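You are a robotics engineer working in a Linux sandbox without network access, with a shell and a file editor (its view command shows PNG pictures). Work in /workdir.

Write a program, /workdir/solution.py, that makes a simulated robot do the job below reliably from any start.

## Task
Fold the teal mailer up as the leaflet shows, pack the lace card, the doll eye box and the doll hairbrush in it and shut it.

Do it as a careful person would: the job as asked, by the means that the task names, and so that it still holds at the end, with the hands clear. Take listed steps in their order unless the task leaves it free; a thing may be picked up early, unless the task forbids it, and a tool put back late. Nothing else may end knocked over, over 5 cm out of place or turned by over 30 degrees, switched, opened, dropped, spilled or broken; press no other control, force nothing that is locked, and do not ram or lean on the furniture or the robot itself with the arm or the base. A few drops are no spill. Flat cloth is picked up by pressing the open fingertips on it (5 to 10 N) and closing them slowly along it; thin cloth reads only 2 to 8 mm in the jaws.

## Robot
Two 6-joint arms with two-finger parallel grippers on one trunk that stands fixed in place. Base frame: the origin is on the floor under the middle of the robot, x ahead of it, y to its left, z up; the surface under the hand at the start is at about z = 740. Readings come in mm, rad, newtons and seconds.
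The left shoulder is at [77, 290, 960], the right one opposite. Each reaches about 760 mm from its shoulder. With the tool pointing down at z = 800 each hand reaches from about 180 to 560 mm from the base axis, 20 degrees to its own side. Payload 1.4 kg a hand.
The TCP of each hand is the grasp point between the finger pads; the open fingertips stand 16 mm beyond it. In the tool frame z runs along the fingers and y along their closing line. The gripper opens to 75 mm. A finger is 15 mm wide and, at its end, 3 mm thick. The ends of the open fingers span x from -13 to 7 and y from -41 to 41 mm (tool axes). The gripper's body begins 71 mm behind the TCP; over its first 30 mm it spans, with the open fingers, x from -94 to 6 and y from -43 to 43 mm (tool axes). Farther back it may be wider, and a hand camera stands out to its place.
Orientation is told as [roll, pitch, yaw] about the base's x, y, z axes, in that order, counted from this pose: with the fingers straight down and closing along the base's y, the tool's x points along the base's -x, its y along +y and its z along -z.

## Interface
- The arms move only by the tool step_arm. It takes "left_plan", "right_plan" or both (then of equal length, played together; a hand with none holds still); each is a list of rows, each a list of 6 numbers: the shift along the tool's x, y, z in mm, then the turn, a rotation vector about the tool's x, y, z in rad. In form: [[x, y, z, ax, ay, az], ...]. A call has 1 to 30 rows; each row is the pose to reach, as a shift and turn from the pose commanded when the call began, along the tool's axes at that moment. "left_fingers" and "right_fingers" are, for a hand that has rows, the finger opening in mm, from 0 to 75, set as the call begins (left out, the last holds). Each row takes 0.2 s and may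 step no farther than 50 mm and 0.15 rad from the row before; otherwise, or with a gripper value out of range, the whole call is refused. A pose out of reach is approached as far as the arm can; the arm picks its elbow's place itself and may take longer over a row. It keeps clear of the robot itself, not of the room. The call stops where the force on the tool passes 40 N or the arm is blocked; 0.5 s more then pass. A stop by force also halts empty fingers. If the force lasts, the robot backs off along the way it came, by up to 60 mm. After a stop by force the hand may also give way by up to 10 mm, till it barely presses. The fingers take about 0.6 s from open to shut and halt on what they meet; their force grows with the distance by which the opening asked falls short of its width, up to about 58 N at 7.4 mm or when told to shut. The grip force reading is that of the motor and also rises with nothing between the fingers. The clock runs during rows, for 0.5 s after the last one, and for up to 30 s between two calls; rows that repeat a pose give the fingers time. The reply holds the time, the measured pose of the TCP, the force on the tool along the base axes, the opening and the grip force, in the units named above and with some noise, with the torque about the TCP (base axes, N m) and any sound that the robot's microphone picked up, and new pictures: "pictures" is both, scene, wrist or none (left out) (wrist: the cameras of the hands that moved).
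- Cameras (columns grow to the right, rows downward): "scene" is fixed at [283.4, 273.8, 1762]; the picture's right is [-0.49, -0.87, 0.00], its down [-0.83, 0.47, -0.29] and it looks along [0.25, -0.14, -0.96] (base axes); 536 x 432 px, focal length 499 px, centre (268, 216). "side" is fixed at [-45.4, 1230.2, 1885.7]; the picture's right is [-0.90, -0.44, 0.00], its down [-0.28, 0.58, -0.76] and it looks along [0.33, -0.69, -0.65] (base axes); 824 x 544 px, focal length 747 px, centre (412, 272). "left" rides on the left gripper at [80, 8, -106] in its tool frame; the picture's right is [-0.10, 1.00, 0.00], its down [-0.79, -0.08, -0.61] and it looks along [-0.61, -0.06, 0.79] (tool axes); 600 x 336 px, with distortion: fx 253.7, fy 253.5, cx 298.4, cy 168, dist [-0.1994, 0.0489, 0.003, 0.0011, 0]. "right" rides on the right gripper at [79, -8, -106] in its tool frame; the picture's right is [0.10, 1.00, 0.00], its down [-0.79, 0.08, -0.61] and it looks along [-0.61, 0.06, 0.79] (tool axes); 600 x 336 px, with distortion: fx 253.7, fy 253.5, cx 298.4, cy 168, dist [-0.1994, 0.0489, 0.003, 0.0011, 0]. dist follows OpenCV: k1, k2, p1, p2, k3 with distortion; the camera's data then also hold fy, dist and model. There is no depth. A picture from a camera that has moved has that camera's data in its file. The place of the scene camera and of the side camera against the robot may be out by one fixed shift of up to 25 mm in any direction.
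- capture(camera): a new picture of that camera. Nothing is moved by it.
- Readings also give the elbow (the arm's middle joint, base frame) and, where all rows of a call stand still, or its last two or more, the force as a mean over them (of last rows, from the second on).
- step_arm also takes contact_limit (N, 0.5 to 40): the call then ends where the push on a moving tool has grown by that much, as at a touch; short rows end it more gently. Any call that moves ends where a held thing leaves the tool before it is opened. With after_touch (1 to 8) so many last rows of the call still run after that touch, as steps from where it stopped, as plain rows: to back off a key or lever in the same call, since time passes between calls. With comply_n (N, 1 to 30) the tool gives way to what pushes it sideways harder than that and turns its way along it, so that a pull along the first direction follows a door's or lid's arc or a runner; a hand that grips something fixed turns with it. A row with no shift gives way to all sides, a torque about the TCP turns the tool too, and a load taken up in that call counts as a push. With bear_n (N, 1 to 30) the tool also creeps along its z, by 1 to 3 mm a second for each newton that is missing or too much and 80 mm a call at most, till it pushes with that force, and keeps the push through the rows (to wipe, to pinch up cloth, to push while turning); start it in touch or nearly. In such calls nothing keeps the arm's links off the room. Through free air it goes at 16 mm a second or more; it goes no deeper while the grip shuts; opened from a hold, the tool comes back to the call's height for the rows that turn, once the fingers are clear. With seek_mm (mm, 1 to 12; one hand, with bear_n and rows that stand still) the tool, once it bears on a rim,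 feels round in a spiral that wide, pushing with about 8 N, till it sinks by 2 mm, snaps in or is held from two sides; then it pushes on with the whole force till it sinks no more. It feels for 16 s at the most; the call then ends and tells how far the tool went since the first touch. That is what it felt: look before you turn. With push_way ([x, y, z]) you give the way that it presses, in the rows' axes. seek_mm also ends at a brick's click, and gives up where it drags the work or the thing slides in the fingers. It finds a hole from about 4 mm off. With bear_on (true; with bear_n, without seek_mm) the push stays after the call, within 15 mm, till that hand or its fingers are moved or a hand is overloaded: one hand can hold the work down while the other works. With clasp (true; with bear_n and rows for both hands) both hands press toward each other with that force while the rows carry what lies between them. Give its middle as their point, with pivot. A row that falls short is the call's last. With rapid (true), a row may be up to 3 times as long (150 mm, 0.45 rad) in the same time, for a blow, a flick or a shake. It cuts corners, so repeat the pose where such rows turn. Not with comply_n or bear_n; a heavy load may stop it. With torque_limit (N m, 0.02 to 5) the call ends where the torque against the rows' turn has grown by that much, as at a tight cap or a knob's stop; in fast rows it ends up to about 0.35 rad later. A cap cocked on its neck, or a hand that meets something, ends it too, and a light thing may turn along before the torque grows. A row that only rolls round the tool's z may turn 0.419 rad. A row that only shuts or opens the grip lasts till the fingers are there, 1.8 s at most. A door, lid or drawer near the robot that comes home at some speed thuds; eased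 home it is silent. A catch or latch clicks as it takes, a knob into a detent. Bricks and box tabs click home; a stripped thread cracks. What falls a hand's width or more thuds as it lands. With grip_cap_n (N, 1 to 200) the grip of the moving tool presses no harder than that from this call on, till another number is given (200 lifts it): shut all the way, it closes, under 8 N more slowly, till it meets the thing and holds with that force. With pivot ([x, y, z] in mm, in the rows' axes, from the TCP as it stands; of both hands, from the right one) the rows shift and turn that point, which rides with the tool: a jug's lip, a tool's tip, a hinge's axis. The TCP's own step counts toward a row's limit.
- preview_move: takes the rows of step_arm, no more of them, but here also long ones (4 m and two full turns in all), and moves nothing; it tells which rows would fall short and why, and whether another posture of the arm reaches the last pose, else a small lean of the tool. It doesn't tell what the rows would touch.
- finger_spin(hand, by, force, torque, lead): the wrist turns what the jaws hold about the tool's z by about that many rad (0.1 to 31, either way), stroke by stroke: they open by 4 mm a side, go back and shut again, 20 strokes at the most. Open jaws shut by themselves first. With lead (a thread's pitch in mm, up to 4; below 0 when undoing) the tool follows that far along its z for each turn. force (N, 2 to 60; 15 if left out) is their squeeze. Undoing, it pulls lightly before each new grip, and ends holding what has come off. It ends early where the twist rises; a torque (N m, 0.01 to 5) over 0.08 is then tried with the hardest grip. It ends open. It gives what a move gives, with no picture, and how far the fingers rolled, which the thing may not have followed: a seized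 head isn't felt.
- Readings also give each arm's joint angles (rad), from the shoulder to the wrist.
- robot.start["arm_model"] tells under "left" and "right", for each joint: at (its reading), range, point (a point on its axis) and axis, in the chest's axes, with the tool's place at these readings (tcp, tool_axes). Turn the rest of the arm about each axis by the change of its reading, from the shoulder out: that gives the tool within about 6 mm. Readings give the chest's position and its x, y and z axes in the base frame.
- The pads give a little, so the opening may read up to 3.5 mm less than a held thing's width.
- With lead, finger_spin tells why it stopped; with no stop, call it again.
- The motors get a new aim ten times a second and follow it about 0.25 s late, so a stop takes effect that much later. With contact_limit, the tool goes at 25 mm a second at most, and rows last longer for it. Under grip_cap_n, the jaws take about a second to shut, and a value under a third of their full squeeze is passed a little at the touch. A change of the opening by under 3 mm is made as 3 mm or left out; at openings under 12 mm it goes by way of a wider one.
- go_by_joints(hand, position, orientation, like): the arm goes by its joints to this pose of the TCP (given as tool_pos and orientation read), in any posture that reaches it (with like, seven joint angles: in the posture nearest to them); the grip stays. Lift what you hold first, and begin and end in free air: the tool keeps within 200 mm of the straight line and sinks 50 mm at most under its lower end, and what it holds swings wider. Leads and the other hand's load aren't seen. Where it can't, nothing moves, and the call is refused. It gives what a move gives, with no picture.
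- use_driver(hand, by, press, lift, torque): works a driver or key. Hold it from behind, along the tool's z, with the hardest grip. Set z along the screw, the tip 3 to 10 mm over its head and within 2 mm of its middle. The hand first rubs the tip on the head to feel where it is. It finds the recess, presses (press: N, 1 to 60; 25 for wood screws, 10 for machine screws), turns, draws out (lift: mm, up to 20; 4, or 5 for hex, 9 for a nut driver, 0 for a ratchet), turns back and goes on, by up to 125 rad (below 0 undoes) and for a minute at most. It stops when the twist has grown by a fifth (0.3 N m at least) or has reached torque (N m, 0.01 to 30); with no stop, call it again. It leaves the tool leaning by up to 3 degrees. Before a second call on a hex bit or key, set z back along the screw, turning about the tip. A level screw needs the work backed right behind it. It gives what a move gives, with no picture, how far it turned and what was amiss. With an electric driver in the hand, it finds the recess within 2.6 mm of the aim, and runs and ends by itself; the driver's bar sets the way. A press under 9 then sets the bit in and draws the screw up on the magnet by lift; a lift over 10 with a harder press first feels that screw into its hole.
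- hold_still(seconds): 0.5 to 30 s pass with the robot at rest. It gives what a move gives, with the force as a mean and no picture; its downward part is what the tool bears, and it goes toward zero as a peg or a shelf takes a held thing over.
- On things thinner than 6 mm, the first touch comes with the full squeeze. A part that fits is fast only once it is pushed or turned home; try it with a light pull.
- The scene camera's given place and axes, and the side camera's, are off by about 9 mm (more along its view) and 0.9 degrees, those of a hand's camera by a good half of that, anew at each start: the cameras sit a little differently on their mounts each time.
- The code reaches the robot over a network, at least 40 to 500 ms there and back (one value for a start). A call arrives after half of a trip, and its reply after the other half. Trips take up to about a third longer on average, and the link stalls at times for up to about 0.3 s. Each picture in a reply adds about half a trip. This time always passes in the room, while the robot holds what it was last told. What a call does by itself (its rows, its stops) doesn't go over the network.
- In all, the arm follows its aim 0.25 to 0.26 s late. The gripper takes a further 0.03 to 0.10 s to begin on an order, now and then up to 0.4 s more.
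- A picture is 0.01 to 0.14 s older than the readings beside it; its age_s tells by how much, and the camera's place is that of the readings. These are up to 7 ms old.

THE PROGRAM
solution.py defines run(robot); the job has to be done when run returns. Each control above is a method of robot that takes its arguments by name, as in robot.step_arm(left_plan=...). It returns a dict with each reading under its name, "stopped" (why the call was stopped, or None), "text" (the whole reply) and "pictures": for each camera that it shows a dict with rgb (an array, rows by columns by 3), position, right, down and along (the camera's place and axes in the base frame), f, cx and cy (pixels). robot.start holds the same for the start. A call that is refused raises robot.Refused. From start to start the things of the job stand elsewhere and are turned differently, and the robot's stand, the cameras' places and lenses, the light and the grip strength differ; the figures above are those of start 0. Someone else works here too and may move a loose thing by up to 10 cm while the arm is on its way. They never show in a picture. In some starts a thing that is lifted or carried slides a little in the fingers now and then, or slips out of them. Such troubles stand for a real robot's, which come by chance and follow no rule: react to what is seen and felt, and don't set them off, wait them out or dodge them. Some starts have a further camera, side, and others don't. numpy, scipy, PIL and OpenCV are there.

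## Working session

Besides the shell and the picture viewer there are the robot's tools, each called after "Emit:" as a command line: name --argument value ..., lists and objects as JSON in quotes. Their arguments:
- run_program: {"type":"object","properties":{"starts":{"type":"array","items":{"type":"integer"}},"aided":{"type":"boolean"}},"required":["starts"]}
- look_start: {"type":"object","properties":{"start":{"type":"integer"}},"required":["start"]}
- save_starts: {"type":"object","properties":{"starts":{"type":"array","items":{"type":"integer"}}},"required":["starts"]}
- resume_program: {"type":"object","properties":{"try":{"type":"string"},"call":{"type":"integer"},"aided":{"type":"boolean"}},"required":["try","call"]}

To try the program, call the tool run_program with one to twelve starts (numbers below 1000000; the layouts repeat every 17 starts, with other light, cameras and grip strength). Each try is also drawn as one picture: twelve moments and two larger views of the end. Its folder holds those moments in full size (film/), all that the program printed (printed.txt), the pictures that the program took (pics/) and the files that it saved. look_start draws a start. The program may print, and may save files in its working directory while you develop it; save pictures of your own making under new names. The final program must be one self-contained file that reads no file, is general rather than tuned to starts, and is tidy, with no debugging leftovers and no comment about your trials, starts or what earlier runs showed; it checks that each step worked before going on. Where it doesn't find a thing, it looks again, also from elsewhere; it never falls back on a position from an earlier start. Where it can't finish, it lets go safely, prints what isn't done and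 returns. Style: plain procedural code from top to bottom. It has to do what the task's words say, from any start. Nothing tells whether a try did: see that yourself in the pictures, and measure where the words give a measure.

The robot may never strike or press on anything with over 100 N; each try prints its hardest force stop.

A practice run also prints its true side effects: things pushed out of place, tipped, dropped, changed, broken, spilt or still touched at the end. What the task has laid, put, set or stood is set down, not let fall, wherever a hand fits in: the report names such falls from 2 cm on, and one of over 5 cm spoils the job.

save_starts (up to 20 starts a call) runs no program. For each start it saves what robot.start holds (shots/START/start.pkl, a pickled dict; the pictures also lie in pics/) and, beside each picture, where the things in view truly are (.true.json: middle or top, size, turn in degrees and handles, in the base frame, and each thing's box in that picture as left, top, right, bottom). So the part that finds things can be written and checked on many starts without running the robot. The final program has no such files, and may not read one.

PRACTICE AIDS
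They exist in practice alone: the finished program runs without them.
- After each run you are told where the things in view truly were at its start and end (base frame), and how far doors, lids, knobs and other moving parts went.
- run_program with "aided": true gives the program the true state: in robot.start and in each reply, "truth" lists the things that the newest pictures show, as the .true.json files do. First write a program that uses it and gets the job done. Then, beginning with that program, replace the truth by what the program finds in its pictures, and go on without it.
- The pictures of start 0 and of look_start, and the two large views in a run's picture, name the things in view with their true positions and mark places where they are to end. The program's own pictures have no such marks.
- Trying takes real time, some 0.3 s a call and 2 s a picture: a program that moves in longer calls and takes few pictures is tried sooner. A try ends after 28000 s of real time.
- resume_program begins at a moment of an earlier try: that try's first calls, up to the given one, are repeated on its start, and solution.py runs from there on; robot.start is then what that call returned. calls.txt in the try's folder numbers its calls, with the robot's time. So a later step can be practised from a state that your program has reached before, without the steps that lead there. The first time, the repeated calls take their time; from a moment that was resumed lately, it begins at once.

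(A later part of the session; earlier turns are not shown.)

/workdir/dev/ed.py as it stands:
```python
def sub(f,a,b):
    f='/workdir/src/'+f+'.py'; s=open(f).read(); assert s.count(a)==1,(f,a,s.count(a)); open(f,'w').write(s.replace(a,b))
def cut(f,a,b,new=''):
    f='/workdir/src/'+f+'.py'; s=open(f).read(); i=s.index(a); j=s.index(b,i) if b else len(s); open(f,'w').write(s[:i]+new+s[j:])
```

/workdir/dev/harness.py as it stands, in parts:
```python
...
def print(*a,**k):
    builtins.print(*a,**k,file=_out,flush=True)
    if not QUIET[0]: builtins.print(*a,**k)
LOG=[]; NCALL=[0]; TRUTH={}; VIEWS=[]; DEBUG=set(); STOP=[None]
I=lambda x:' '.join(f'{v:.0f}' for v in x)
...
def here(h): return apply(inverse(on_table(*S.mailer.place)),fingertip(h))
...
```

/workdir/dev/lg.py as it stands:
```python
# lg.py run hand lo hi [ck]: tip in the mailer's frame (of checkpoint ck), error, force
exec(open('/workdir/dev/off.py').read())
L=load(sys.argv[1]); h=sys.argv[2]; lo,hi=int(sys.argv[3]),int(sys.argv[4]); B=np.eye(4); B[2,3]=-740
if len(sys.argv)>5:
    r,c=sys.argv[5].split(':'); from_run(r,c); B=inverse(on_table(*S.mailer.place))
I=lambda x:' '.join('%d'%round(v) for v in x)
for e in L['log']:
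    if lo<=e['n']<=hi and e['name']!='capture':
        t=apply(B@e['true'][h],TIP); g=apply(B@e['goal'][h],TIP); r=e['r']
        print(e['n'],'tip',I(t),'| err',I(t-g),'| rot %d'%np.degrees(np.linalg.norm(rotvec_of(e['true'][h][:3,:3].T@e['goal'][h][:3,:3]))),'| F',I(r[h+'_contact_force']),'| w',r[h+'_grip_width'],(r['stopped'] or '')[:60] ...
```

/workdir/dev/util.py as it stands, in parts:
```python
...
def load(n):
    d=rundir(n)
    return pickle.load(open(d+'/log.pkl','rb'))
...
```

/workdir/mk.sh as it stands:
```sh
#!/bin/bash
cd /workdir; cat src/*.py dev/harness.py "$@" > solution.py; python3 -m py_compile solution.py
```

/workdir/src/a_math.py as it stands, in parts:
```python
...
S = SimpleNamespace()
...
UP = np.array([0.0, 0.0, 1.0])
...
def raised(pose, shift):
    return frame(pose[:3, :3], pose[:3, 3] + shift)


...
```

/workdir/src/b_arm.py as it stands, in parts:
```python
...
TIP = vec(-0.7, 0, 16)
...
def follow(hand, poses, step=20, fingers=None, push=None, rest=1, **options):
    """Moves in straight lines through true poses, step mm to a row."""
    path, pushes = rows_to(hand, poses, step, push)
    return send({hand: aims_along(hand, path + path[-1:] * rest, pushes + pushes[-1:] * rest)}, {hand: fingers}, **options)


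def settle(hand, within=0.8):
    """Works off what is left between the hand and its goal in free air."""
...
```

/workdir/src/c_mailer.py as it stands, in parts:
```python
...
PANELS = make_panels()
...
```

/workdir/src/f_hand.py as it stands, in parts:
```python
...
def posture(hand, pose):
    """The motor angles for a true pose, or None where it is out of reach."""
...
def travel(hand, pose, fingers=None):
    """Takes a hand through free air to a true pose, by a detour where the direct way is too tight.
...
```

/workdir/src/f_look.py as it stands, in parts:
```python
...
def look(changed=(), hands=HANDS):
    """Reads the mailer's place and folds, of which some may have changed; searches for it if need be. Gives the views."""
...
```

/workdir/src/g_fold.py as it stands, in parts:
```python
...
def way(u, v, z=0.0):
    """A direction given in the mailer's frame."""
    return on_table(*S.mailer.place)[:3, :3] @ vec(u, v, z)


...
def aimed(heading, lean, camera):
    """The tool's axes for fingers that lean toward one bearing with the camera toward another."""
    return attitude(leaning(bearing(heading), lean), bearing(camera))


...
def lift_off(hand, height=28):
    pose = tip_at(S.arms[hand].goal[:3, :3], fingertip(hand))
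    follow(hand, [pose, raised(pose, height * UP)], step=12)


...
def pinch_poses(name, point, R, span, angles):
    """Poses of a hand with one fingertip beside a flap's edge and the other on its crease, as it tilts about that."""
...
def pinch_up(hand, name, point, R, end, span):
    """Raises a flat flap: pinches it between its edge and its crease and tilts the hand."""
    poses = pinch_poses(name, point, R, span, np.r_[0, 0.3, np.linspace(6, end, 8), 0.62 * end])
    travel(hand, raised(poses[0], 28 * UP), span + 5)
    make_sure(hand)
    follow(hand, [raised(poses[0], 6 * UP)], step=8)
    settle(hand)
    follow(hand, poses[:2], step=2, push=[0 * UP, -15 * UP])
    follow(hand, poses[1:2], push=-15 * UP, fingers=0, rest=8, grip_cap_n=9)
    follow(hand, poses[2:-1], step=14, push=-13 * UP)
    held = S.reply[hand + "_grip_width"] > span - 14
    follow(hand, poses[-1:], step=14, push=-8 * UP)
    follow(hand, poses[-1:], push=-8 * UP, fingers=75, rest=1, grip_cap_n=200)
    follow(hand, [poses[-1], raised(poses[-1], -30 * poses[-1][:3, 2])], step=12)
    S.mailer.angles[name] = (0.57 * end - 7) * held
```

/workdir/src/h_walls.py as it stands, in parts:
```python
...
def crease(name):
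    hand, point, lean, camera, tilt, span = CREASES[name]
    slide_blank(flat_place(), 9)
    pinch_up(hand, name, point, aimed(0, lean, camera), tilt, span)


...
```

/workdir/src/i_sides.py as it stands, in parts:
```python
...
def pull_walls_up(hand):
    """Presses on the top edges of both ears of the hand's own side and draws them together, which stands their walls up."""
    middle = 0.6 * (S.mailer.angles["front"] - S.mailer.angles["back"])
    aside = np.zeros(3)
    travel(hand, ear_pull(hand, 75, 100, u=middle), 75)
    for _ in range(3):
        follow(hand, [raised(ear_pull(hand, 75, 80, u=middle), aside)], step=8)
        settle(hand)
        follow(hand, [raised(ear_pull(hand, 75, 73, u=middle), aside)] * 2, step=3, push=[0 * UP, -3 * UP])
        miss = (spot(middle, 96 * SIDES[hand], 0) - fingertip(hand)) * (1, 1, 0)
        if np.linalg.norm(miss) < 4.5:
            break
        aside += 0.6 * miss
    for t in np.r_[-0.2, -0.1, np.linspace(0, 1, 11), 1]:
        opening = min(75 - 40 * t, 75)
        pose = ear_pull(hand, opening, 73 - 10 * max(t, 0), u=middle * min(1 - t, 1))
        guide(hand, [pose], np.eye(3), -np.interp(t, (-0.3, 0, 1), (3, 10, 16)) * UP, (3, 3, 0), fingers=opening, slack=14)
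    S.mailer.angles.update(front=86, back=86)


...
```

```bash
cd /workdir && cat src/j_things.py; for s in 9 12 14; do echo "== $s"; grep -v "find\|pick\|SOUND" runs/091_start$s/out.txt | cut -c1-190 | tail -n 32; done
```

```text
# ---------------------------------------------------------------- moving the things

# Where each thing can be gripped: how far along it, the fingers' turn against it (degrees), its width there, and the cost.
GRIPS = {"lace card": [(0, 0, 44, 0)], "doll eye box": [(0, 0, 40, 0), (0, 90, 52, 2)], "doll hairbrush": [(-12, 0, 13, 0), (-28, 0, 13, 2)]}
PACKING_PLACE = vec(385, 72, 0)
SLOTS = {"lace card": (5, 44), "doll eye box": (0, -45), "doll hairbrush": (4, -1)}


def make_grasps(name):
    """Ways to grip a thing, the best first, with the hand's pose in the thing's frame. Those of cost 0 fit in the mailer."""
    grasps = []
    for (along, twist, width, cost), flip, skew, pitch, roll in product(
            GRIPS[name], (0, 180), (0, 15, -15, 30, -30, 42, -42, 54, -54), (29, 22, 36, 40, 44, 10, 0, -12), (0, 9, -9, 17, -17)):
        span = width / np.cos(np.radians(skew)) + 22 * np.tan(np.radians(abs(skew)))
        if span > 67 or span * np.sin(np.radians(abs(roll))) > 11 or (abs(skew) > 15 and along == -12):
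            continue
        ahead = turn([0, 0, np.radians(twist + flip + skew)])[:, 0]
        R, opening = turn(np.radians(roll) * ahead) @ attitude(leaning(ahead, pitch), -ahead), min(span + 26, 75)
        grasps.append(SimpleNamespace(
            hold=resting(R, vec(along, 0, 1.5) + pitch / 9 * ahead, opening), opening=opening, width=width, span=span, pitch=pitch,
            turn=twist + flip + skew, cost=cost + abs(skew) / 10 + abs(roll) / 5 + max(abs(pitch - 29) - 7, 0) / 7))
    return sorted(grasps, key=lambda grasp: (grasp.cost, abs(grasp.pitch - 29)))


def above(pose, height=45):
    """A pose over another; far out, it is drawn a little toward the arm's base."""
    inward = (S.arms["right"].points[0] - pose[:3, 3]) * (1, 1, 0)
    return raised(pose, height * (UP + np.interp(np.linalg.norm(inward), (380, 480), (0, 0.25)) * unit(inward)))


def is_free(pose, opening, room, elbow=38):
    """Whether the right hand has room in a pose and over it, with its elbow bent by so many degrees or more."""
    q = posture("right", pose)
    if q is None or room(q, opening) < 4:
        return False
    high, miss = motor_angles("right", above(pose), q)
    return miss < 1 and room(high, 75 * (opening > 0)) > 4 and min(q[ELBOW], high[ELBOW]) > np.radians(elbow)


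def choose_grasp(name, place):
    """The best grasp of a thing for which there is room, or None."""
    room, grasps = surroundings("right", name), make_grasps(name)
    for elbow, grasp in product((32, 24), grasps):
        if is_free(on_table(*place) @ grasp.hold, grasp.opening, room, elbow):
            return grasp
    return None


def spare_room(middles, goal):
    """How far balls on the table are from the mailer, on its way to a goal, and from where its right flap is taken up."""
    stops = [SimpleNamespace(place=place, angles=S.mailer.angles) for place in np.linspace(S.mailer.place, goal, 5)]
    gaps = [panel_gaps(vec(list(panel_poses(stop).values())), middles - 6 * UP, THING_BALL).min(0) for stop in stops]
    if S.mailer.angles["right outer"] < 45:
        gaps.append(box_gaps((vec(-68, -300, 0), vec(62, -240, 20), 0), apply(inverse(on_table(*goal)), middles), THING_BALL))
    return np.min(gaps, 0)


def clearances(name, places, goal):
    """How far a thing would be from all else at these places."""
    others = np.vstack([thing_balls(n, place) for n, place in S.things.items() if n != name] + [1e4 * UP])
    middles = np.vstack([thing_balls(name, place) for place in places])
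    gaps = [cdist(middles, others).min(1) - 30, middles[:, 0] - S.station[0] + 228, spare_room(middles, goal) - 5]
    return np.min(gaps + [box_gaps(box, middles, THING_BALL) for box in S.obstacles], 0).reshape(len(places), -1).min(1)


def choose_spot(name, grasp, goal):
    """A place on the table where a thing is out of the way and easy to grip again."""
    base, ranked, room = S.arms["right"].points[0], [], surroundings("right", name)
    for x in np.arange(S.station[0] - 195, 641, 12):
        rows = vec(list(product([x], np.arange(S.station[1] - 200, -20, 12), np.radians([0, 17, -17, 35, -35, 60, -60, 90, -90]))))
        places = np.c_[rows[:, :2], np.arctan2(rows[:, 1] - base[1], x - base[0]) + rows[:, 2] - np.radians(grasp.turn)]
        gaps, reach = clearances(name, places, goal), np.hypot(x - base[0], rows[:, 1] - base[1])
        merits = np.minimum(gaps, 18) + np.minimum(gaps, 70) / 10 - abs(reach - 430) / 30 - 4 * abs(rows[:, 2]) - 9 * (rows[:, 1] < S.station[1])
        ranked += [(merit, place) for merit, place, gap in zip(merits, places, gaps) if gap > 7]
    ranked, distinct = [place for _, place in sorted(ranked, key=lambda row: -row[0])], np.zeros((0, 3))
    for place in ranked:
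        if not (abs(distinct - place) < (20, 20, 0.35)).all(1).any():
            distinct = np.vstack([distinct, place])
    for places, laters in ((distinct, [later for later in make_grasps(name) if later.cost == 0]), (ranked, [grasp])):
        for place in places:
            if is_free(on_table(*place) @ grasp.hold, grasp.span + 14, room):
                if any(is_free(on_table(*place) @ later.hold, later.opening + 6, room) for later in laters):
                    return place
    raise Trouble(f"there is no room to put the {name} aside")


def rake(name):
    """Draws a thing that cannot be gripped where it lies toward the open table, under the shut fingers."""
    place, base, room = S.things[name], S.arms["right"].points[0], surroundings("right", name)
    outward, ranked = unit((place - base) * (1, 1, 0)), []
    for angle, length in product(np.radians(np.arange(0, 360, 20)), (45, 75)):
        shift = length * turn([0, 0, angle])[:, 0]
        gaps = clearances(name, place + np.outer(np.linspace(0, 1, 6), shift), S.mailer.place)
        if gaps.min() > min(gaps[0], 0) - 6:
            ranked.append((min(gaps[-1], 45) - abs(np.hypot(*(place + shift - base)[:2]) - 430) / 3, shift))
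    for _, shift in sorted(ranked, key=lambda row: -row[0])[:6]:
        for lean, skew, roll in product((30, 45, 58, 15), np.radians((0, -20, 20, -40, 40, -60)), np.radians((0, -45, 45, -90))):
            ahead = turn([0, 0, skew]) @ outward
            R, top = attitude(leaning(ahead, lean), -ahead) @ turn([0, 0, roll]), vec(*place[:2], TABLE + 14)
            if all(is_free(resting(R, point), 0, room, 24) for point in (top, top + shift)):
                press_down("right", R, top, force=4)
                follow("right", [resting(R, top + shift)], step=6, push=1.5 * unit(shift) - 4 * UP, rest=3)
                return lift_off("right")
    raise Trouble(f"there is no way to get at the {name}")


def approach(name):
    """Brings the open right hand over a thing, looking until that stays where it is. Gives the grasp."""
    for _ in range(6):
        if name not in S.things:
            find_things([name])
        planned = S.things[name]
        grasp = choose_grasp(name, planned)
        if grasp is None:
            rake(name)
            del S.things[name]
            continue
        travel("right", above(on_table(*planned) @ grasp.hold), 75)
        view = take_view("right")
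        fit, place = locate_thing(view, name, planned, 25)
        if fit < SURE:
            fit, place = locate_thing(view, name, planned, 120)
        if fit < SURE:
            del S.things[name]
            continue
        if name != "doll hairbrush":
            place[2] = planned[2] + wrap(place[2] - planned[2], np.pi)
        S.things[name] = place
        near = np.hypot(*(place - planned)[:2]) < 14 and abs(wrap(place[2] - planned[2])) < 0.25
        if near and is_free(on_table(*place) @ grasp.hold, grasp.opening, surroundings("right", name), 22):
            return grasp
    raise Trouble(f"the {name} was not found again from close by")


def pick_up(name, grasp):
    pose, arm = on_table(*S.things[name]) @ grasp.hold, S.arms["right"]
    follow("right", [above(pose, 22)], step=10, fingers=grasp.opening)
    settle("right", 1.5)
    follow("right", [above(pose, 10), pose], step=5, push=[0 * UP, -1.5 * UP])
    if fingertip("right")[2] > apply(pose, TIP)[2] + 6:
        raise Trouble(f"the fingers came down on the {name}")
    follow("right", [pose], fingers=0, push=-1.5 * UP, rest=8, grip_cap_n=14)
    if not grasp.width - 7 < S.reply["right_grip_width"] < grasp.span + 7:
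        raise Trouble(f"the fingers did not close on the {name}")
    S.taken = (name, S.things[name], pose)
    arm.load = apply(inverse(pose), thing_balls(name, S.things.pop(name)))
    follow("right", [pose, above(pose, 12), above(pose)], step=9)


def put_down(pose, top):
    """Lowers what the right hand holds from a pose on top to one below, lets go of it and rises again."""
    width, rise = S.reply["right_grip_width"], unit(top[:3, 3] - pose[:3, 3])
    follow("right", [raised(pose, 14 * rise)], step=12)
    settle("right", 1.5)
    follow("right", [pose], step=4, push=-UP)
    S.arms["right"].load = np.zeros((0, 3))
    follow("right", [pose], fingers=width + 13, rest=3, grip_cap_n=200)
    follow("right", [raised(pose, 22 * rise), top], step=10)


def put_on_table(name, place, pose):
    travel("right", above(pose))
    put_down(pose, above(pose))
    S.things[name] = place


def put_aside(name, grasp, goal):
    place = choose_spot(name, grasp, goal)
    pick_up(name, grasp)
    put_on_table(name, place, on_table(*place) @ grasp.hold)


def put_in(name, grasp):
    """Sets a thing in its slot, with the hand leaning clear of the lid and of the nearer side wall."""
    travel("left", PARKED["left"])
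    pick_up(name, grasp)
    u, v = SLOTS[name]
    tilt = np.radians([v / 11, grasp.pitch - 29, 0])
    slot = frame(turn(tilt), (u, v, CARD + abs(tilt[:2]) @ SIZES[name][::-1] / 2))
    pose = on_table(*S.mailer.place) @ slot @ on_table(0, 0, -np.radians(grasp.turn), 0) @ grasp.hold
    travel("right", raised(pose, 98 * UP))
    make_sure("right")
    put_down(pose, raised(pose, 98 * UP))


def clear_way(goal):
    """Puts aside the things that lie where the blank is to be slid and worked on, as far as that can be done."""
    tried = []
    while True:
        in_way = [name for name, place in S.things.items() if spare_room(thing_balls(name, place), goal).min() < 9 and tried.count(name) < 3]
        if not in_way:
            return
        name = min(in_way, key=lambda n: (tried.count(n), S.things[n][0]))
        tried.append(name)
        try:
            put_aside(name, approach(name), goal)
        except Trouble as trouble:
            back_off(trouble)
        find_things(LOOKS, look())


def is_packed(name, views):
    """Whether the pictures show something other than teal card in a thing's slot."""
    points = vec([spot(*(SLOTS[name] + vec(u, v)), CARD + 10) for u in range(-20, 21, 10) for v in (-6, 0, 6)])
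    covered = [False]
    for view in views:
        pixels = project(view.picture, view.camera, points)
        clear = (ray_hits(panel_poses(S.mailer), view.camera[:3, 3], points).min(1) > 1) & (sample(view.free, pixels) > 0.9)
        covered += list(sample(view.tint, pixels)[clear] < 0.22)
    return np.mean(covered) > 0.45


def pack(name):
    for _ in range(8):
        try:
            slide_box(PACKING_PLACE)
            grasp = approach(name)
            if grasp.cost == 0:
                put_in(name, grasp)
            else:
                put_aside(name, grasp, S.mailer.place)
        except Trouble as trouble:
            back_off(trouble)
        views = look()
        if name not in S.things and is_packed(name, views):
            return S.packed.append(name)
        find_things([name], views)
    raise Trouble(f"the {name} is not packed")


== 9
fold t376 (377 110 2) off -16 5 1 s92 Lwing=21/20 ck 223
fold t484 (357 104 6) off -16 6 0 s87 back=82/81 LBear=-0/-7 Lwing=28/28 RBear=-0/-7 lift_b~7 bend_b~11 ck 287
  sure 289 71 102
slide_bla t520 (395 118 2) off -15 4 1 s91 LBear=-0/-7 RBear=-1/-7 ck 305
fold t581 (396 119 1) off -17 5 0 s95 front=80/79 LBear=-0/-6 RFear=-0/-5 RBear=-1/-6 raise_~7 fold_f~3 ck 342
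fold t640 (397 120 1) off -16 6 0 s96 LBear=-1/-6 RFear=88/87 RBear=-1/-6 fold_e~7 ck 371
fold t696 (396 120 1) off -16 6 0 s96 back=67/68 LBear=-1/-6 RBear=85/86 fold_e~6 ck 399
fold t751 (397 119 1) off -15 5 0 s95 LFear=88/88 LBear=-1/-6 fold_e~8 ck 426
fold t806 (396 119 1) off -16 5 0 s95 LBear=89/86 fold_e~4 ck 454
fold_side t813 (397 119 1) off -15 5 0 s96 LFear=87/88 LBear=85/86 RFear=86/87 RBear=85/86 ck 461
  REACH 486 left h n: row 2 (row 2: the arm would meet the other arm; short by 11.0 mm and 0.017 rad)
  at 486 ['fold_side', 'raise_side', 'lead_side', 'guide', 'guide', 'follow', 'send'] Backing off: the left arm was held back
fold t874 (397 119 1) off -15 5 0 s97 Louter=51/50 Linner=47/51 raise_~7 ck 499
fold_side t883 (397 120 1) off -15 6 0 s96 RFear=86/87 RBear=85/86 ck 506
fold t1011 (398 122 -0) off -16 5 1 s93 front=90/89 back=87/88 Lwing=21/21 Louter=91/90 Ltop=90/90 Linner=90/90 raise_~5 pull_w~9 latch_~9 releas~18 ck 582
fold_side t1019 (398 122 -0) off -16 5 1 s94 RFear=88/87 RBear=88/86 ck 589
fold t1115 (400 122 -0) off -16 5 1 s95 Router=90/90 Rtop=91/87 Rinner=90/93 raise_~7 latch_~7 ck 644
slide_box t1153 (385 72 0) off -16 5 0 s95 Rtop=92/85 ck 666
pack t1220 (385 75 -1) off -15 5 1 s94 Rtop=92/85 ck 696
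pack t1282 (383 72 1) off -15 5 1 s95 Rtop=93/85 ck 724
pack t1344 (383 72 1) off -15 5 1 s95 Rtop=93/85 ck 753
pack t1405 (389 74 0) off -15 6 0 s96 Rtop=94/85 ck 780
hold_for_ t1433 (395 84 -6) off -15 5 1 s91 Rtop=94/85 Rinner=90/96 ck -
fold t1502 (395 83 -6) off -15 5 0 s95 Lwing=94/94 Rtop=95/84 Rinner=90/96 fold_w~6 ck 837
hold_for_ t1531 (396 86 -6) off -14 8 0 s92 Rtop=95/84 ck -
fold t1594 (396 85 -5) off -15 6 1 s96 Rwing=92/92 Rtop=96/83 Rinner=90/96 fold_w~6 ck 897
hold_for_ t1623 (396 86 -6) off -14 8 0 s94 Rtop=96/83 ck -
fold t1687 (394 87 -6) off -15 5 0 s95 tuck=66/65 Ltop=91/85 Rtop=96/83 Rinner=90/96 bend_t~9 ck 953
shut_lid t1749 (391 86 -7) off -15 5 1 s98 lid=78/77 tuck=101/100 Ltop=91/85 Rtop=96/83 Rinner=90/97 lead_c~11 ck 991
fold t1771 (391 87 -7) off -16 6 1 s99 lid=85 tuck=94 Ltop=91/85 Rtop=97/83 Rinner=90/97 press_~6 ck 1008
END front=90 back=91 lid=92 tuck=88? LFear=90 LBear=90? Lwing=94 Louter=90 Ltop=85 Linner=94 RFear=90 RBear=90 Rwing=92 Router=90 Rtop=83 Rinner=97
real 941 cpu 83 sim 1774.3
== 12
slide_bla t184 (380 101 1) off -8 1 0 s95  ck 115
slide_bla t215 (379 116 -0) off -8 0 -0 s94  ck 133
fold t248 (378 115 -0) off -9 1 -0 s94 Rinner=17/18 ck 154
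fold t277 (378 115 -0) off -9 1 -0 s94 front=17/16 ck 175
fold t311 (378 114 -0) off -9 1 -0 s95 Linner=23/23 ck 196
fold t344 (378 113 0) off -8 0 0 s95 Lwing=27/27 ck 217
fold t448 (359 108 5) off -8 0 -0 s89 back=82/82 LBear=-0/-7 RBear=-0/-7 lift_b~5 bend_b~9 ck 281
slide_bla t489 (391 117 2) off -9 1 -0 s90 LBear=-0/-7 RBear=-0/-7 ck 300
fold t546 (392 117 2) off -9 0 1 s91 front=78/78 LBear=-0/-7 RFear=-1/-6 RBear=-1/-7 raise_~6 fold_f~4 ck 337
fold t604 (392 117 2) off -9 0 1 s93 LBear=-1/-7 RFear=84/86 RBear=-1/-7 fold_e~9 ck 366
fold t657 (392 118 2) off -9 1 1 s95 back=70/70 LBear=-1/-7 RBear=81/83 fold_e~5 ck 394
fold t714 (393 117 1) off -8 1 0 s96 LFear=87/88 LBear=-1/-7 fold_e~10 ck 421
fold t767 (392 117 2) off -9 1 1 s95 LBear=84/84 fold_e~5 ck 449
fold_side t773 (393 117 1) off -8 1 0 s96 LFear=87/88 LBear=83/84 RFear=84/86 RBear=81/82 ck 456
fold t888 (395 120 0) off -9 0 0 s97 front=90/88 back=87/88 LBear=83/90 Louter=89/90 Ltop=90/90 Linner=90/89 raise_~5 pull_w~6 latch_~9 releas~21 ck 534
fold_side t896 (395 120 0) off -9 0 0 s97 LBear=83/90 RFear=83/86 RBear=83/83 ck 541
fold t984 (396 121 -0) off -9 1 -0 s97 RFear=84/90 RBear=84/90 Router=90/90 Rtop=90/81 Rinner=90/99 raise_~4 latch_~7 ck 595
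slide_box t1022 (386 72 0) off -8 1 0 s94 RBear=85/90 Rtop=90/80 Rinner=90/100 ck 620
pack t1088 (385 75 -1) off -9 1 0 s95 RBear=84/90 Rtop=91/80 Rinner=90/100 ck 651
pack t1146 (385 73 0) off -8 0 0 s93 Rtop=91/80 Rinner=90/100 ck 677
pack t1196 (384 73 0) off -9 0 0 s94 Rtop=91/80 Rinner=90/100 ck 703
pack t1257 (388 74 -0) off -9 1 -0 s95 Rtop=91/80 Rinner=90/100 ck 729
hold_for_ t1282 (394 85 -6) off -9 -1 -0 s96 Rtop=91/80 Rinner=90/101 ck -
fold t1346 (395 86 -7) off -9 1 0 s96 Lwing=95/95 Rtop=91/78 Rinner=90/101 fold_w~5 ck 786
hold_for_ t1371 (393 87 -7) off -8 3 0 s94 Rtop=91/78 ck -
fold t1432 (391 88 -7) off -9 1 0 s96 Rwing=92/91 Rtop=91/77 Rinner=90/102 fold_w~5 ck 845
hold_for_ t1454 (399 85 -6) off -8 2 0 s96 Rtop=91/77 ck -
fold t1514 (400 83 -6) off -9 0 -0 s96 tuck=65/64 Rtop=91/77 Rinner=90/102 bend_t~10 ck 898
shut_lid t1577 (394 83 -9) off -9 1 0 s91 lid=84/84 tuck=94/95 Rtop=91/77 Rinner=90/102 lead_c~9 ck 936
fold t1597 (395 84 -9) off -8 2 0 s95 lid=89/91 Rtop=92/77 Rinner=90/102 press_~5 ck 953
END front=89 back=91 lid=91 tuck=88? LFear=90 LBear=90? Lwing=94 Louter=90 Ltop=87 Linner=93 RFear=90 RBear=90 Rwing=91 Router=90 Rtop=77 Rinner=102
real 842 cpu 70 sim 1600.0
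== 14
fold t364 (363 112 -0) off -2 -5 -1 s100 front=16/16 ck 229
fold t396 (364 112 -0) off -1 -6 -1 s99 Linner=22/22 ck 250
fold t428 (363 111 -0) off -2 -6 -1 s100 Lwing=28/27 ck 271
fold t530 (340 103 4) off -3 -6 -1 s92 back=80/80 LBear=-0/-6 RBear=-0/-6 lift_b~8 bend_b~10 ck 335
  at 335 ['approach', 'rake'] Backing off: there is no way to get at the doll eye box
clear_way t553 (340 103 4) off -3 -6 -1 s94 LBear=-0/-6 RBear=-1/-6 ck 342
clear_way t617 (341 103 4) off -2 -6 -1 s94 LBear=-1/-6 RBear=-1/-6 ck 372
slide_bla t654 (389 118 1) off -2 -6 -1 s98 LBear=-1/-6 ck 390
fold t712 (392 118 0) off -2 -6 -1 s88 front=79/78 raise_~11 fold_f~3 ck 428
fold t768 (393 118 0) off -1 -6 -1 s96 RFear=84/86 fold_e~6 ck 457
fold t820 (392 118 0) off -2 -6 -1 s97 RBear=82/83 fold_e~4 ck 485
fold t874 (392 118 0) off -2 -6 -1 s96 LFear=85/86 fold_e~8 ck 512
fold t926 (392 117 0) off -2 -7 -1 s96 LBear=87/84 fold_e~4 ck 540
fold_side t932 (392 118 0) off -2 -6 -1 s97 LFear=85/86 LBear=86/84 RFear=84/86 RBear=81/83 ck 547
fold t1059 (396 120 -0) off -1 -6 -1 s97 front=89/87 back=87/87 Louter=90/90 Ltop=96/90 Linner=90/90 raise_~6 pull_w~10 latch_~6 releas~14 ck 634
fold_side t1067 (396 120 -0) off -1 -6 -1 s97 LBear=84/90 Ltop=96/90 RFear=83/86 RBear=81/83 ck 641
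fold t1154 (397 120 -0) off -1 -6 -0 s97 Ltop=96/89 RBear=84/90 Router=91/90 Rtop=91/86 Rinner=90/94 raise_~4 latch_~6 ck 696
slide_box t1193 (384 71 0) off -2 -6 -1 s96 Ltop=97/89 Rtop=91/84 Rinner=90/96 ck 721
pack t1253 (384 74 -1) off -2 -6 -1 s98 LBear=84/90 Ltop=97/89 Rtop=91/84 Rinner=90/96 ck 750
pack t1290 (384 74 -1) off -2 -6 -1 s97 LFear=84/90 Ltop=97/89 Rtop=91/84 Rinner=90/96 ck 772
pack t1348 (383 71 -0) off -2 -6 -1 s95 Ltop=98/89 Rtop=91/84 Rinner=90/96 ck 800
pack t1401 (388 72 -0) off -2 -6 -1 s97 Ltop=98/89 Rtop=91/84 Rinner=90/96 ck 822
hold_for_ t1424 (395 82 -6) off -1 -8 -1 s98 Rtop=91/83 Rinner=90/97 ck -
fold t1487 (395 83 -6) off -2 -6 -1 s97 Lwing=94/94 Ltop=98/89 Rtop=91/82 Rinner=90/97 fold_w~7 ck 879
hold_for_ t1508 (396 86 -6) off -2 -4 -1 s95 LBear=84/90 Ltop=98/88 Rtop=91/82 ck -
fold t1567 (396 85 -6) off -2 -6 -1 s97 LBear=84/90 Ltop=98/87 Rwing=93/93 Rtop=92/82 Rinner=90/98 fold_w~7 ck 934
hold_for_ t1588 (397 84 -6) off -1 -5 -1 s95 LBear=84/90 Ltop=98/87 Linner=88/94 Rtop=92/81 ck -
fold t1646 (398 83 -6) off -2 -7 -1 s97 tuck=64/63 Ltop=98/86 Linner=88/94 Rtop=92/81 Rinner=90/98 bend_t~8 ck 987
shut_lid t1706 (396 82 -7) off -2 -7 -1 s96 lid=81/81 tuck=97/98 Ltop=99/86 Linner=87/94 Rtop=92/81 Rinner=90/98 lead_c~7 ck 1025
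fold t1725 (396 83 -7) off -2 -6 -1 s97 lid=85 Ltop=99/86 Linner=87/94 Rtop=92/81 Rinner=90/98 press_~6 ck 1042
END front=90 back=91 lid=91 tuck=88? LFear=90 LBear=90 Lwing=94 Louter=90 Ltop=86 Linner=94 RFear=90 RBear=90 Rwing=93 Router=90 Rtop=81 Rinner=98
real 944 cpu 111 sim 1727.8
```

```bash
cd /workdir && cat > tmp/e1.py <<'E'
import sys; sys.path.insert(0,'dev')
from ed import *
sub('g_fold','''    settle(hand)
    follow(hand, poses[:2], step=2, push=[0 * UP, -15 * UP])
    follow(hand, poses[1:2], push=-15 * UP, fingers=0, rest=8, grip_cap_n=9)
    follow(hand, poses[2:-1], step=14, push=-13 * UP)
''','''    settle(hand)
    S.arms[hand].contact = TIP + SHIFT * R.T @ np.cross(way(*PANELS[name].axis), UP)
    follow(hand, poses[:2], step=2, push=[0 * UP, -15 * UP])
    follow(hand, poses[1:2], push=-15 * UP, fingers=0, rest=8, grip_cap_n=9)
    follow(hand, poses[2:-1], step=14, push=-13 * UP)
''')
sub('g_fold','''    follow(hand, [poses[-1], raised(poses[-1], -30 * poses[-1][:3, 2])], step=12)
''','''    follow(hand, [poses[-1], raised(poses[-1], -30 * poses[-1][:3, 2])], step=12)
    S.arms[hand].contact = TIP
''')
E
python3 tmp/e1.py; cat > dev/x.py <<'E'
RESUME=('091_start10',240); SHIFT=14
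def main():
    n=NCALL[0]; crease('left wing'); look(['left wing']); QUIET[0]=False
    print([e['r']['left_grip_width'] for e in LOG if e['n']>n][5:12], S.mailer.angles['left wing'])
E
./mk.sh dev/x.py; python3 - <<'E'
import pickle
L=pickle.load(open('/workdir/runs/091_start12/log.pkl','rb'))['log']
for t in L[-2]['r'].get('truth',[]):
    if 'top' in t['name'] or 'lid' in t['name'] or t['name']=='teal mailer': print(t)
E
```

```text
{'name': 'teal mailer', 'centre': [403.0, 82.0, 741.0], 'size': [196.0, 123.0, 3.0], 'yaw': -99.0, 'tilt': 0, 'foot_top_z': [740.0, 743.0]}
{'name': 'teal mailer right wall top', 'centre': [388.0, -12.0, 815.0], 'moves': 'turns', 'axis': [-0.99, 0.16, 0.0], 'pivot': [388.0, -15.0, 815.0], 'now': 76.8, 'shut_open': [90.0, 0.0]}
{'name': 'teal mailer left wall top', 'centre': [418.0, 176.0, 815.0], 'moves': 'turns', 'axis': [0.99, -0.16, 0.0], 'pivot': [419.0, 179.0, 814.0], 'now': 86.8, 'shut_open': [90.0, 0.0]}
{'name': 'teal mailer right lid wing', 'centre': [391.0, -4.0, 785.0], 'handles': [[380.0, -2.0, 756.0]], 'moves': 'turns', 'axis': [0.99, -0.16, 0.04], 'pivot': [392.0, -4.0, 812.0], 'now': 90.6, 'shut_open': [90.0, 0.0]}
{'name': 'teal mailer left lid wing', 'centre': [418.0, 166.0, 785.0], 'handles': [[407.0, 165.0, 756.0]], 'moves': 'turns', 'axis': [-0.99, 0.16, -0.04], 'pivot': [419.0, 168.0, 812.0], 'now': 94.4, 'shut_open': [90.0, 0.0]}
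{'name': 'teal mailer lid', 'centre': [404.0, 82.0, 812.0], 'moves': 'turns', 'axis': [-0.16, -0.99, 0.0], 'pivot': [463.0, 72.0, 814.0], 'now': 91.2, 'shut_open': [90.0, 0.0]}
```

Emit:
resume_program --try "091_start10" --call 240 --aided true

```text
start 10: the program ran to its end; ended at 520 s after 21 calls; force stops 0; side effects: none; picture: runs/092_start10/film.png
truly, at the start (base frame, mm): teal mailer middle [412.0, 214.0, 741.0], turned -69.0 degrees; lace card middle [327.0, -19.0, 748.0], turned -27.0 degrees; teal mailer inside top [416.0, 215.0, 743.0], turned -69.0 degrees; doll eye box middle [539.0, -99.0, 748.0], turned 94.0 degrees; doll hairbrush middle [607.0, -44.0, 748.0], turned -100.0 degrees; teal mailer front wall middle [321.0, 180.0, 741.0], turned to 0.0 degrees (shut 90.0, open 0.0); teal mailer left front ear middle [279.0, 295.0, 741.0], turned to -0.0 degrees (shut 90.0, open 0.0); pinned hair strip middle [335.0, -496.0, 756.0], turned 0.0 degrees; teal mailer left outer wall middle [365.0, 340.0, 741.0], turned to 0.0 degrees (shut 90.0, open 0.0); pinned hair strip middle [391.0, -496.0, 756.0], turned 0.0 degrees; teal mailer left wall top middle [351.0, 378.0, 741.0], turned to 0.0 degrees (shut 90.0, open 0.0); teal mailer right front ear middle [365.0, 65.0, 741.0], turned to -0.0 degrees (shut 90.0, open 0.0); pinned hair strip middle [447.0, -496.0, 756.0], turned 0.0 degrees; teal mailer back wall middle [504.0, 248.0, 741.0], turned to -0.0 degrees (shut 90.0, open 0.0); teal mailer left inner wall middle [337.0, 415.0, 741.0], turned to 0.0 degrees (shut 90.0, open 0.0); teal mailer left back ear middle [460.0, 363.0, 741.0], turned to 0.0 degrees (shut 90.0, open 0.0)
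truly, at the end (base frame, mm): teal mailer middle [374.0, 108.0, 742.0], turned -90.0 degrees; lace card middle [556.0, -345.0, 748.0], turned 140.0 degrees; teal mailer inside top [378.0, 108.0, 743.0], turned -90.0 degrees; doll eye box middle [539.0, -99.0, 748.0], turned 94.0 degrees; doll hairbrush middle [625.0, -67.0, 748.0], turned -175.0 degrees; teal mailer left inner wall middle [375.0, 319.0, 756.0], turned to 23.6 degrees (shut 90.0, open 0.0); teal mailer right inner wall middle [373.0, -104.0, 753.0], turned to 18.6 degrees (shut 90.0, open 0.0); teal mailer right front ear middle [278.0, -14.0, 752.0], turned to 0.0 degrees (shut 90.0, open 0.0); teal mailer right wall top middle [373.0, -67.0, 742.0], turned to -0.8 degrees (shut 90.0, open 0.0); teal mailer left front ear middle [279.0, 231.0, 752.0], turned to 0.0 degrees (shut 90.0, open 0.0); teal mailer right outer wall middle [373.0, -27.0, 742.0], turned to 0.1 degrees (shut 90.0, open 0.0); teal mailer left wall top middle [375.0, 283.0, 742.0], turned to -0.7 degrees (shut 90.0, open 0.0); teal mailer left outer wall middle [374.0, 243.0, 742.0], turned to 0.1 degrees (shut 90.0, open 0.0); pinned hair strip middle [335.0, -208.0, 756.0], turned -180.0 degrees; pinned hair strip middle [391.0, -208.0, 756.0], turned -180.0 degrees; teal mailer right back ear middle [470.0, -15.0, 742.0], turned to 0.0 degrees (shut 90.0, open 0.0)
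truly, parts that move: teal mailer front wall turns from 90 (shut) to 0 (open) degrees: 0 at the start, 0 to 41.6 on the way, 17.2 at the end; teal mailer left front ear turns from 90 (shut) to 0 (open) degrees: -0 at the start, -0 to -0 on the way, 0 at the end; teal mailer left outer wall turns from 90 (shut) to 0 (open) degrees: 0 at the start, -0.1 to 0.1 on the way, 0.1 at the end; teal mailer left wall top turns from 90 (shut) to 0 (open) degrees: 0 at the start, -0.7 to 3 on the way, -0.7 at the end; teal mailer right front ear turns from 90 (shut) to 0 (open) degrees: -0 at the start, -0 to -0 on the way, 0 at the end; teal mailer back wall turns from 90 (shut) to 0 (open) degrees: -0 at the start, -0.1 to -0 on the way, -0 at the end; teal mailer left inner wall turns from 90 (shut) to 0 (open) degrees: 0 at the start, 0 to 51.3 on the way, 23.6 at the end; teal mailer left back ear turns from 90 (shut) to 0 (open) degrees: 0 at the start, 0 to 0.1 on the way, 0.1 at the end
Traceback (most recent call last):
  File "solution.py", line 2271, in run
    if RESUME: restore(robot); main()
                               ~~~~^^
  File "solution.py", line 2304, in main
    print([e['r']['left_grip_width'] for e in LOG if e['n']>n][5:12], S.mailer.angles['left wing'])
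           ~~~~~~^^^^^^^^^^^^^^^^^^^
KeyError: 'left_grip_width'

CRASH
real 18 cpu 1 sim 520.1
```

```bash
cd /workdir && head -3 runs/092_start10/out.txt; python3 dev/lg.py 92.10 left 246 253 91.10:240
```

```text
main t516 (374 107 -0) off 0 -1 -0 s97 front=17 Lwing=0/0 Linner=22/24 Rinner=18/19 ck 261
Traceback (most recent call last):
  File "solution.py", line 2271, in run
246 tip 205 121 11 | err 0 1 -1 | rot 0 | F 0 0 -2 | w 68.9  
247 tip 205 119 12 | err 0 0 1 | rot 0 | F 0 0 -2 | w 68.9  
248 tip 201 120 1 | err -4 0 -4 | rot 0 | F -2 0 13 | w 68.9  
249 tip 201 127 3 | err -4 7 -2 | rot 1 | F 0 1 9 | w 47.0  
250 tip 197 101 2 | err -8 1 -32 | rot 4 | F -1 4 8 | w 0.0  
251 tip 192 108 5 | err -13 -3 -21 | rot 3 | F 5 -4 2 | w 0.0  
252 tip 201 122 27 | err -4 11 1 | rot 2 | F -2 2 5 | w 74.5  
253 tip 185 98 46 | err -3 1 -1 | rot 0 | F 1 0 -1 | w 75.0  
```

```bash
cd /workdir && cat > dev/x.py <<'E'
RESUME=('091_start10',240); SHIFT=14
def trial(lean,shift,cap,force=15,heading=0,cam=180):
    hand,name,span='left','left wing',64; R=aimed(heading,lean,cam)
    poses = pinch_poses(name, (205,149.9), R, span, np.r_[0, 0.3])
    if posture(hand,raised(poses[0], 20 * UP)) is None: return print(lean,'unreachable')
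    travel(hand, raised(poses[0], 20 * UP), span + 5)
    follow(hand, [raised(poses[0], 6 * UP)], step=8); settle(hand)
    S.arms[hand].contact = TIP + shift * R.T @ np.cross(way(*PANELS[name].axis), UP)
    follow(hand, poses[:2], step=2, push=[0 * UP, -force * UP]); W=[]; F=S.reply['left_contact_force'][2]
    for k in range(3):
        follow(hand, poses[1:2], push=-force * UP, fingers=0, rest=3, grip_cap_n=cap); W.append((S.reply['left_grip_width'],S.reply['left_grip_force']))
    print(lean,shift,cap,force,'elbow %d'%np.degrees(S.arms[hand].q[2]),'F',F,W,I(here(hand)))
    follow(hand, poses[1:2], push=-3 * UP, fingers=69, rest=2, grip_cap_n=200); S.arms[hand].contact=TIP
    lift_off(hand)
def main():
    QUIET[0]=False
    for a in ((35,0,9),(35,0,6),(35,25,9),(35,-14,9),(25,0,9),(25,14,9),(17,0,9),(17,14,9),(45,0,9)): trial(*a)
E
./mk.sh dev/x.py
```

```text
(no output)
```

Emit:
resume_program --try "091_start10" --call 240 --aided true

```text
start 10: the program ran to its end; ended at 670 s after 101 calls; force stops 0; side effects: none; picture: runs/093_start10/film.png
truly, at the start (base frame, mm): teal mailer middle [412.0, 214.0, 741.0], turned -69.0 degrees; lace card middle [327.0, -19.0, 748.0], turned -27.0 degrees; teal mailer inside top [416.0, 215.0, 743.0], turned -69.0 degrees; doll eye box middle [539.0, -99.0, 748.0], turned 94.0 degrees; doll hairbrush middle [607.0, -44.0, 748.0], turned -100.0 degrees; teal mailer front wall middle [321.0, 180.0, 741.0], turned to 0.0 degrees (shut 90.0, open 0.0); teal mailer left front ear middle [279.0, 295.0, 741.0], turned to -0.0 degrees (shut 90.0, open 0.0); pinned hair strip middle [335.0, -496.0, 756.0], turned 0.0 degrees; teal mailer left outer wall middle [365.0, 340.0, 741.0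], turned to 0.0 degrees (shut 90.0, open 0.0); pinned hair strip middle [391.0, -496.0, 756.0], turned 0.0 degrees; teal mailer left wall top middle [351.0, 378.0, 741.0], turned to 0.0 degrees (shut 90.0, open 0.0); teal mailer right front ear middle [365.0, 65.0, 741.0], turned to -0.0 degrees (shut 90.0, open 0.0); pinned hair strip middle [447.0, -496.0, 756.0], turned 0.0 degrees; teal mailer back wall middle [504.0, 248.0, 741.0], turned to -0.0 degrees (shut 90.0, open 0.0); teal mailer left inner wall middle [337.0, 415.0, 741.0], turned to 0.0 degrees (shut 90.0, open 0.0); teal mailer left back ear middle [460.0, 363.0, 741.0], turned to 0.0 degrees (shut 90.0, open 0.0)
truly, at the end (base frame, mm): teal mailer middle [377.0, 101.0, 742.0], turned -90.0 degrees; lace card middle [556.0, -345.0, 748.0], turned 140.0 degrees; teal mailer inside top [381.0, 101.0, 743.0], turned -90.0 degrees; doll eye box middle [539.0, -99.0, 748.0], turned 94.0 degrees; doll hairbrush middle [625.0, -67.0, 748.0], turned -175.0 degrees; teal mailer left lid wing middle [571.0, 216.0, 742.0], turned to 0.0 degrees (shut 90.0, open 0.0); teal mailer left back ear middle [473.0, 224.0, 742.0], turned to 0.2 degrees (shut 90.0, open 0.0); teal mailer lid middle [572.0, 101.0, 741.0], turned to 0.0 degrees (shut 90.0, open 0.0); teal mailer tuck flap middle [664.0, 101.0, 742.0], turned to 0.2 degrees (shut 90.0, open 0.0); teal mailer back wall middle [475.0, 101.0, 742.0], turned to -0.0 degrees (shut 90.0, open 0.0); teal mailer left outer wall middle [377.0, 236.0, 742.0], turned to 0.1 degrees (shut 90.0, open 0.0); teal mailer left wall top middle [377.0, 276.0, 742.0], turned to -0.7 degrees (shut 90.0, open 0.0); teal mailer left inner wall middle [377.0, 312.0, 755.0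], turned to 23.3 degrees (shut 90.0, open 0.0); leaflet middle [795.0, 236.0, 890.0], turned -90.0 degrees; teal mailer right front ear middle [282.0, -22.0, 752.0], turned to 0.0 degrees (shut 90.0, open 0.0); teal mailer right inner wall middle [377.0, -112.0, 753.0], turned to 18.5 degrees (shut 90.0, open 0.0)
truly, parts that move: teal mailer front wall turns from 90 (shut) to 0 (open) degrees: 0 at the start, 0 to 0 on the way, 0 at the end; teal mailer left front ear turns from 90 (shut) to 0 (open) degrees: -0 at the start, -0 to -0 on the way, 0 at the end; teal mailer left outer wall turns from 90 (shut) to 0 (open) degrees: 0 at the start, 0 to 0.1 on the way, 0.1 at the end; teal mailer left wall top turns from 90 (shut) to 0 (open) degrees: 0 at the start, -0.7 to 0 on the way, -0.7 at the end; teal mailer right front ear turns from 90 (shut) to 0 (open) degrees: -0 at the start, -0 to -0 on the way, 0 at the end; teal mailer back wall turns from 90 (shut) to 0 (open) degrees: -0 at the start, -0.1 to -0 on the way, -0 at the end; teal mailer left inner wall turns from 90 (shut) to 0 (open) degrees: 0 at the start, 0 to 23.6 on the way, 23.3 at the end; teal mailer left back ear turns from 90 (shut) to 0 (open) degrees: 0 at the start, 0 to 0.2 on the way, 0.2 at the end
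35 0 9 15 elbow 94 F 12.3 [(52.9, 3.4), (47.9, 7.9), (47.9, 7.6)] 200 125 3
35 0 6 15 elbow 94 F 13.1 [(53.2, 5.8), (52.9, 5.2), (52.9, 5.0)] 201 119 2
35 25 9 15 elbow 94 F 11.6 [(52.9, 3.5), (47.3, 10.5), (47.3, 10.4)] 199 123 2
35 -14 9 15 elbow 94 F 11.9 [(52.4, 5.4), (48.2, 5.5), (48.2, 5.2)] 201 122 2
25 0 9 15 elbow 78 F 14.4 [(54.6, 6.4), (51.5, 5.1), (48.4, 5.2)] 201 122 0
25 14 9 15 elbow 78 F 14.0 [(53.5, 7.2), (50.4, 6.6), (50.4, 6.9)] 202 121 1
17 0 9 15 elbow 61 F 14.7 [(57.4, 6.7), (52.4, 7.3), (48.7, 8.7)] 203 123 -0
17 14 9 15 elbow 61 F 15.4 [(54.9, 7.7), (54.6, 5.8), (54.6, 5.5)] 205 120 -0
45 0 9 15 elbow 107 F 9.6 [(55.4, 10.3), (47.9, 8.7), (47.6, 7.6)] 201 123 3
real 76 cpu 1 sim 670.1
```

```bash
cd /workdir && cat > dev/x.py <<'E'
RESUME=('091_start10',240); SHIFT=14
def trial(edge,opening,shut,cap,A=0,lean=35,force=15):
    hand,name='left','left wing'; R=aimed(0,lean,180)
    poses = pinch_poses(name, (205,edge), R, opening-5, np.r_[0, 0.3])
    travel(hand, raised(poses[0], 20 * UP), opening)
    follow(hand, [raised(poses[0], 6 * UP)], step=8); settle(hand)
    follow(hand, poses[:2], step=2, push=[0 * UP, -force * UP]); W=[]; t=here(hand)
    for k in range(2):
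        follow(hand, poses[1:2], push=way(0,-A,-force), fingers=shut, rest=5, grip_cap_n=cap); W.append((S.reply['left_grip_width'],S.reply['left_grip_force']))
    print(edge,opening,shut,cap,A,'land %.1f'%t[1],W,'%.1f'%here(hand)[1])
    follow(hand, poses[1:2], push=-3 * UP, fingers=72, rest=2, grip_cap_n=200); S.arms[hand].contact=TIP
    lift_off(hand); look(hands=['left'])
def main():
    QUIET[0]=False
    for a in ((151,75,0,9),(149,75,0,9),(147,69,0,9),(151,75,0,9,3),(151,75,59,9,0),(151,75,59,9,3)): trial(*a)
E
./mk.sh dev/x.py
```

```text
(no output)
```

Emit:
resume_program --try "091_start10" --call 240 --aided true

```text
start 10: the program ran to its end; ended at 661 s after 92 calls; force stops 0; side effects: none; picture: runs/094_start10/film.png
truly, at the start (base frame, mm): teal mailer middle [412.0, 214.0, 741.0], turned -69.0 degrees; lace card middle [327.0, -19.0, 748.0], turned -27.0 degrees; teal mailer inside top [416.0, 215.0, 743.0], turned -69.0 degrees; doll eye box middle [539.0, -99.0, 748.0], turned 94.0 degrees; doll hairbrush middle [607.0, -44.0, 748.0], turned -100.0 degrees; teal mailer front wall middle [321.0, 180.0, 741.0], turned to 0.0 degrees (shut 90.0, open 0.0); teal mailer left front ear middle [279.0, 295.0, 741.0], turned to -0.0 degrees (shut 90.0, open 0.0); pinned hair strip middle [335.0, -496.0, 756.0], turned 0.0 degrees; teal mailer left outer wall middle [365.0, 340.0, 741.0], turned to 0.0 degrees (shut 90.0, open 0.0); pinned hair strip middle [391.0, -496.0, 756.0], turned 0.0 degrees; teal mailer left wall top middle [351.0, 378.0, 741.0], turned to 0.0 degrees (shut 90.0, open 0.0); teal mailer right front ear middle [365.0, 65.0, 741.0], turned to -0.0 degrees (shut 90.0, open 0.0); pinned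 hair strip middle [447.0, -496.0, 756.0], turned 0.0 degrees; teal mailer back wall middle [504.0, 248.0, 741.0], turned to -0.0 degrees (shut 90.0, open 0.0); teal mailer left inner wall middle [337.0, 415.0, 741.0], turned to 0.0 degrees (shut 90.0, open 0.0); teal mailer left back ear middle [460.0, 363.0, 741.0], turned to 0.0 degrees (shut 90.0, open 0.0)
truly, at the end (base frame, mm): teal mailer middle [367.0, 87.0, 742.0], turned -94.0 degrees; lace card middle [556.0, -345.0, 748.0], turned 140.0 degrees; teal mailer inside top [371.0, 87.0, 743.0], turned -94.0 degrees; doll eye box middle [537.0, -103.0, 748.0], turned 92.0 degrees; doll hairbrush middle [627.0, -74.0, 748.0], turned -165.0 degrees; teal mailer left inner wall middle [381.0, 298.0, 755.0], turned to 23.3 degrees (shut 90.0, open 0.0); teal mailer left front ear middle [280.0, 216.0, 752.0], turned to 0.0 degrees (shut 90.0, open 0.0); teal mailer left wall top middle [379.0, 262.0, 742.0], turned to -0.7 degrees (shut 90.0, open 0.0); teal mailer right inner wall middle [354.0, -125.0, 753.0], turned to 18.5 degrees (shut 90.0, open 0.0); teal mailer right outer wall middle [359.0, -47.0, 742.0], turned to 0.1 degrees (shut 90.0, open 0.0); teal mailer left outer wall middle [376.0, 222.0, 742.0], turned to 0.1 degrees (shut 90.0, open 0.0); teal mailer right front ear middle [265.0, -29.0, 752.0], turned to 0.0 degrees (shut 90.0, open 0.0); teal mailer right wall top middle [356.0, -87.0, 742.0], turned to -0.7 degrees (shut 90.0, open 0.0); pinned hair strip middle [335.0, -208.0, 756.0], turned -180.0 degrees; teal mailer right back ear middle [456.0, -41.0, 742.0], turned to 0.0 degrees (shut 90.0, open 0.0); pinned hair strip middle [391.0, -208.0, 756.0], turned -180.0 degrees
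truly, parts that move: teal mailer front wall turns from 90 (shut) to 0 (open) degrees: 0 at the start, 0 to 0 on the way, 0 at the end; teal mailer left front ear turns from 90 (shut) to 0 (open) degrees: -0 at the start, -0 to -0 on the way, 0 at the end; teal mailer left outer wall turns from 90 (shut) to 0 (open) degrees: 0 at the start, 0 to 0.1 on the way, 0.1 at the end; teal mailer left wall top turns from 90 (shut) to 0 (open) degrees: 0 at the start, -0.7 to 0 on the way, -0.7 at the end; teal mailer right front ear turns from 90 (shut) to 0 (open) degrees: -0 at the start, -0 to -0 on the way, 0 at the end; teal mailer back wall turns from 90 (shut) to 0 (open) degrees: -0 at the start, -0.1 to -0 on the way, -0 at the end; teal mailer left inner wall turns from 90 (shut) to 0 (open) degrees: 0 at the start, 0 to 23.6 on the way, 23.3 at the end; teal mailer left back ear turns from 90 (shut) to 0 (open) degrees: 0 at the start, 0 to 0.3 on the way, 0.3 at the end
151 75 0 9 0 land 118.6 [(55.2, 4.4), (48.4, 9.6)] 123.4
trial t508 (373 104 -2) off -0 -1 -0 s95 front=17 Linner=22/24 Rinner=18/19 ck -
149 75 0 9 0 land 115.7 [(52.4, 4.6), (47.6, 7.6)] 123.1
trial t538 (371 98 -3) off 1 -1 -0 s94  ck -
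147 69 0 9 0 land 116.3 [(45.1, 1.1), (8.7, 2.5)] 127.1
trial t567 (370 96 -3) off 1 -1 -0 s94  ck -
151 75 0 9 3 land 118.3 [(61.6, 5.8), (61.6, 5.9)] 117.4
trial t598 (368 93 -3) off -1 -1 -0 s93  ck -
151 75 59 9 0 land 118.2 [(60.5, 4.1), (60.5, 4.6)] 120.1
trial t628 (368 91 -3) off 0 -1 -0 s93  ck -
151 75 59 9 3 land 118.9 [(59.1, 5.2), (59.1, 4.7)] 117.5
trial t659 (368 86 -4) off 1 -1 0 s93  ck -
real 69 cpu 3 sim 659.4
```

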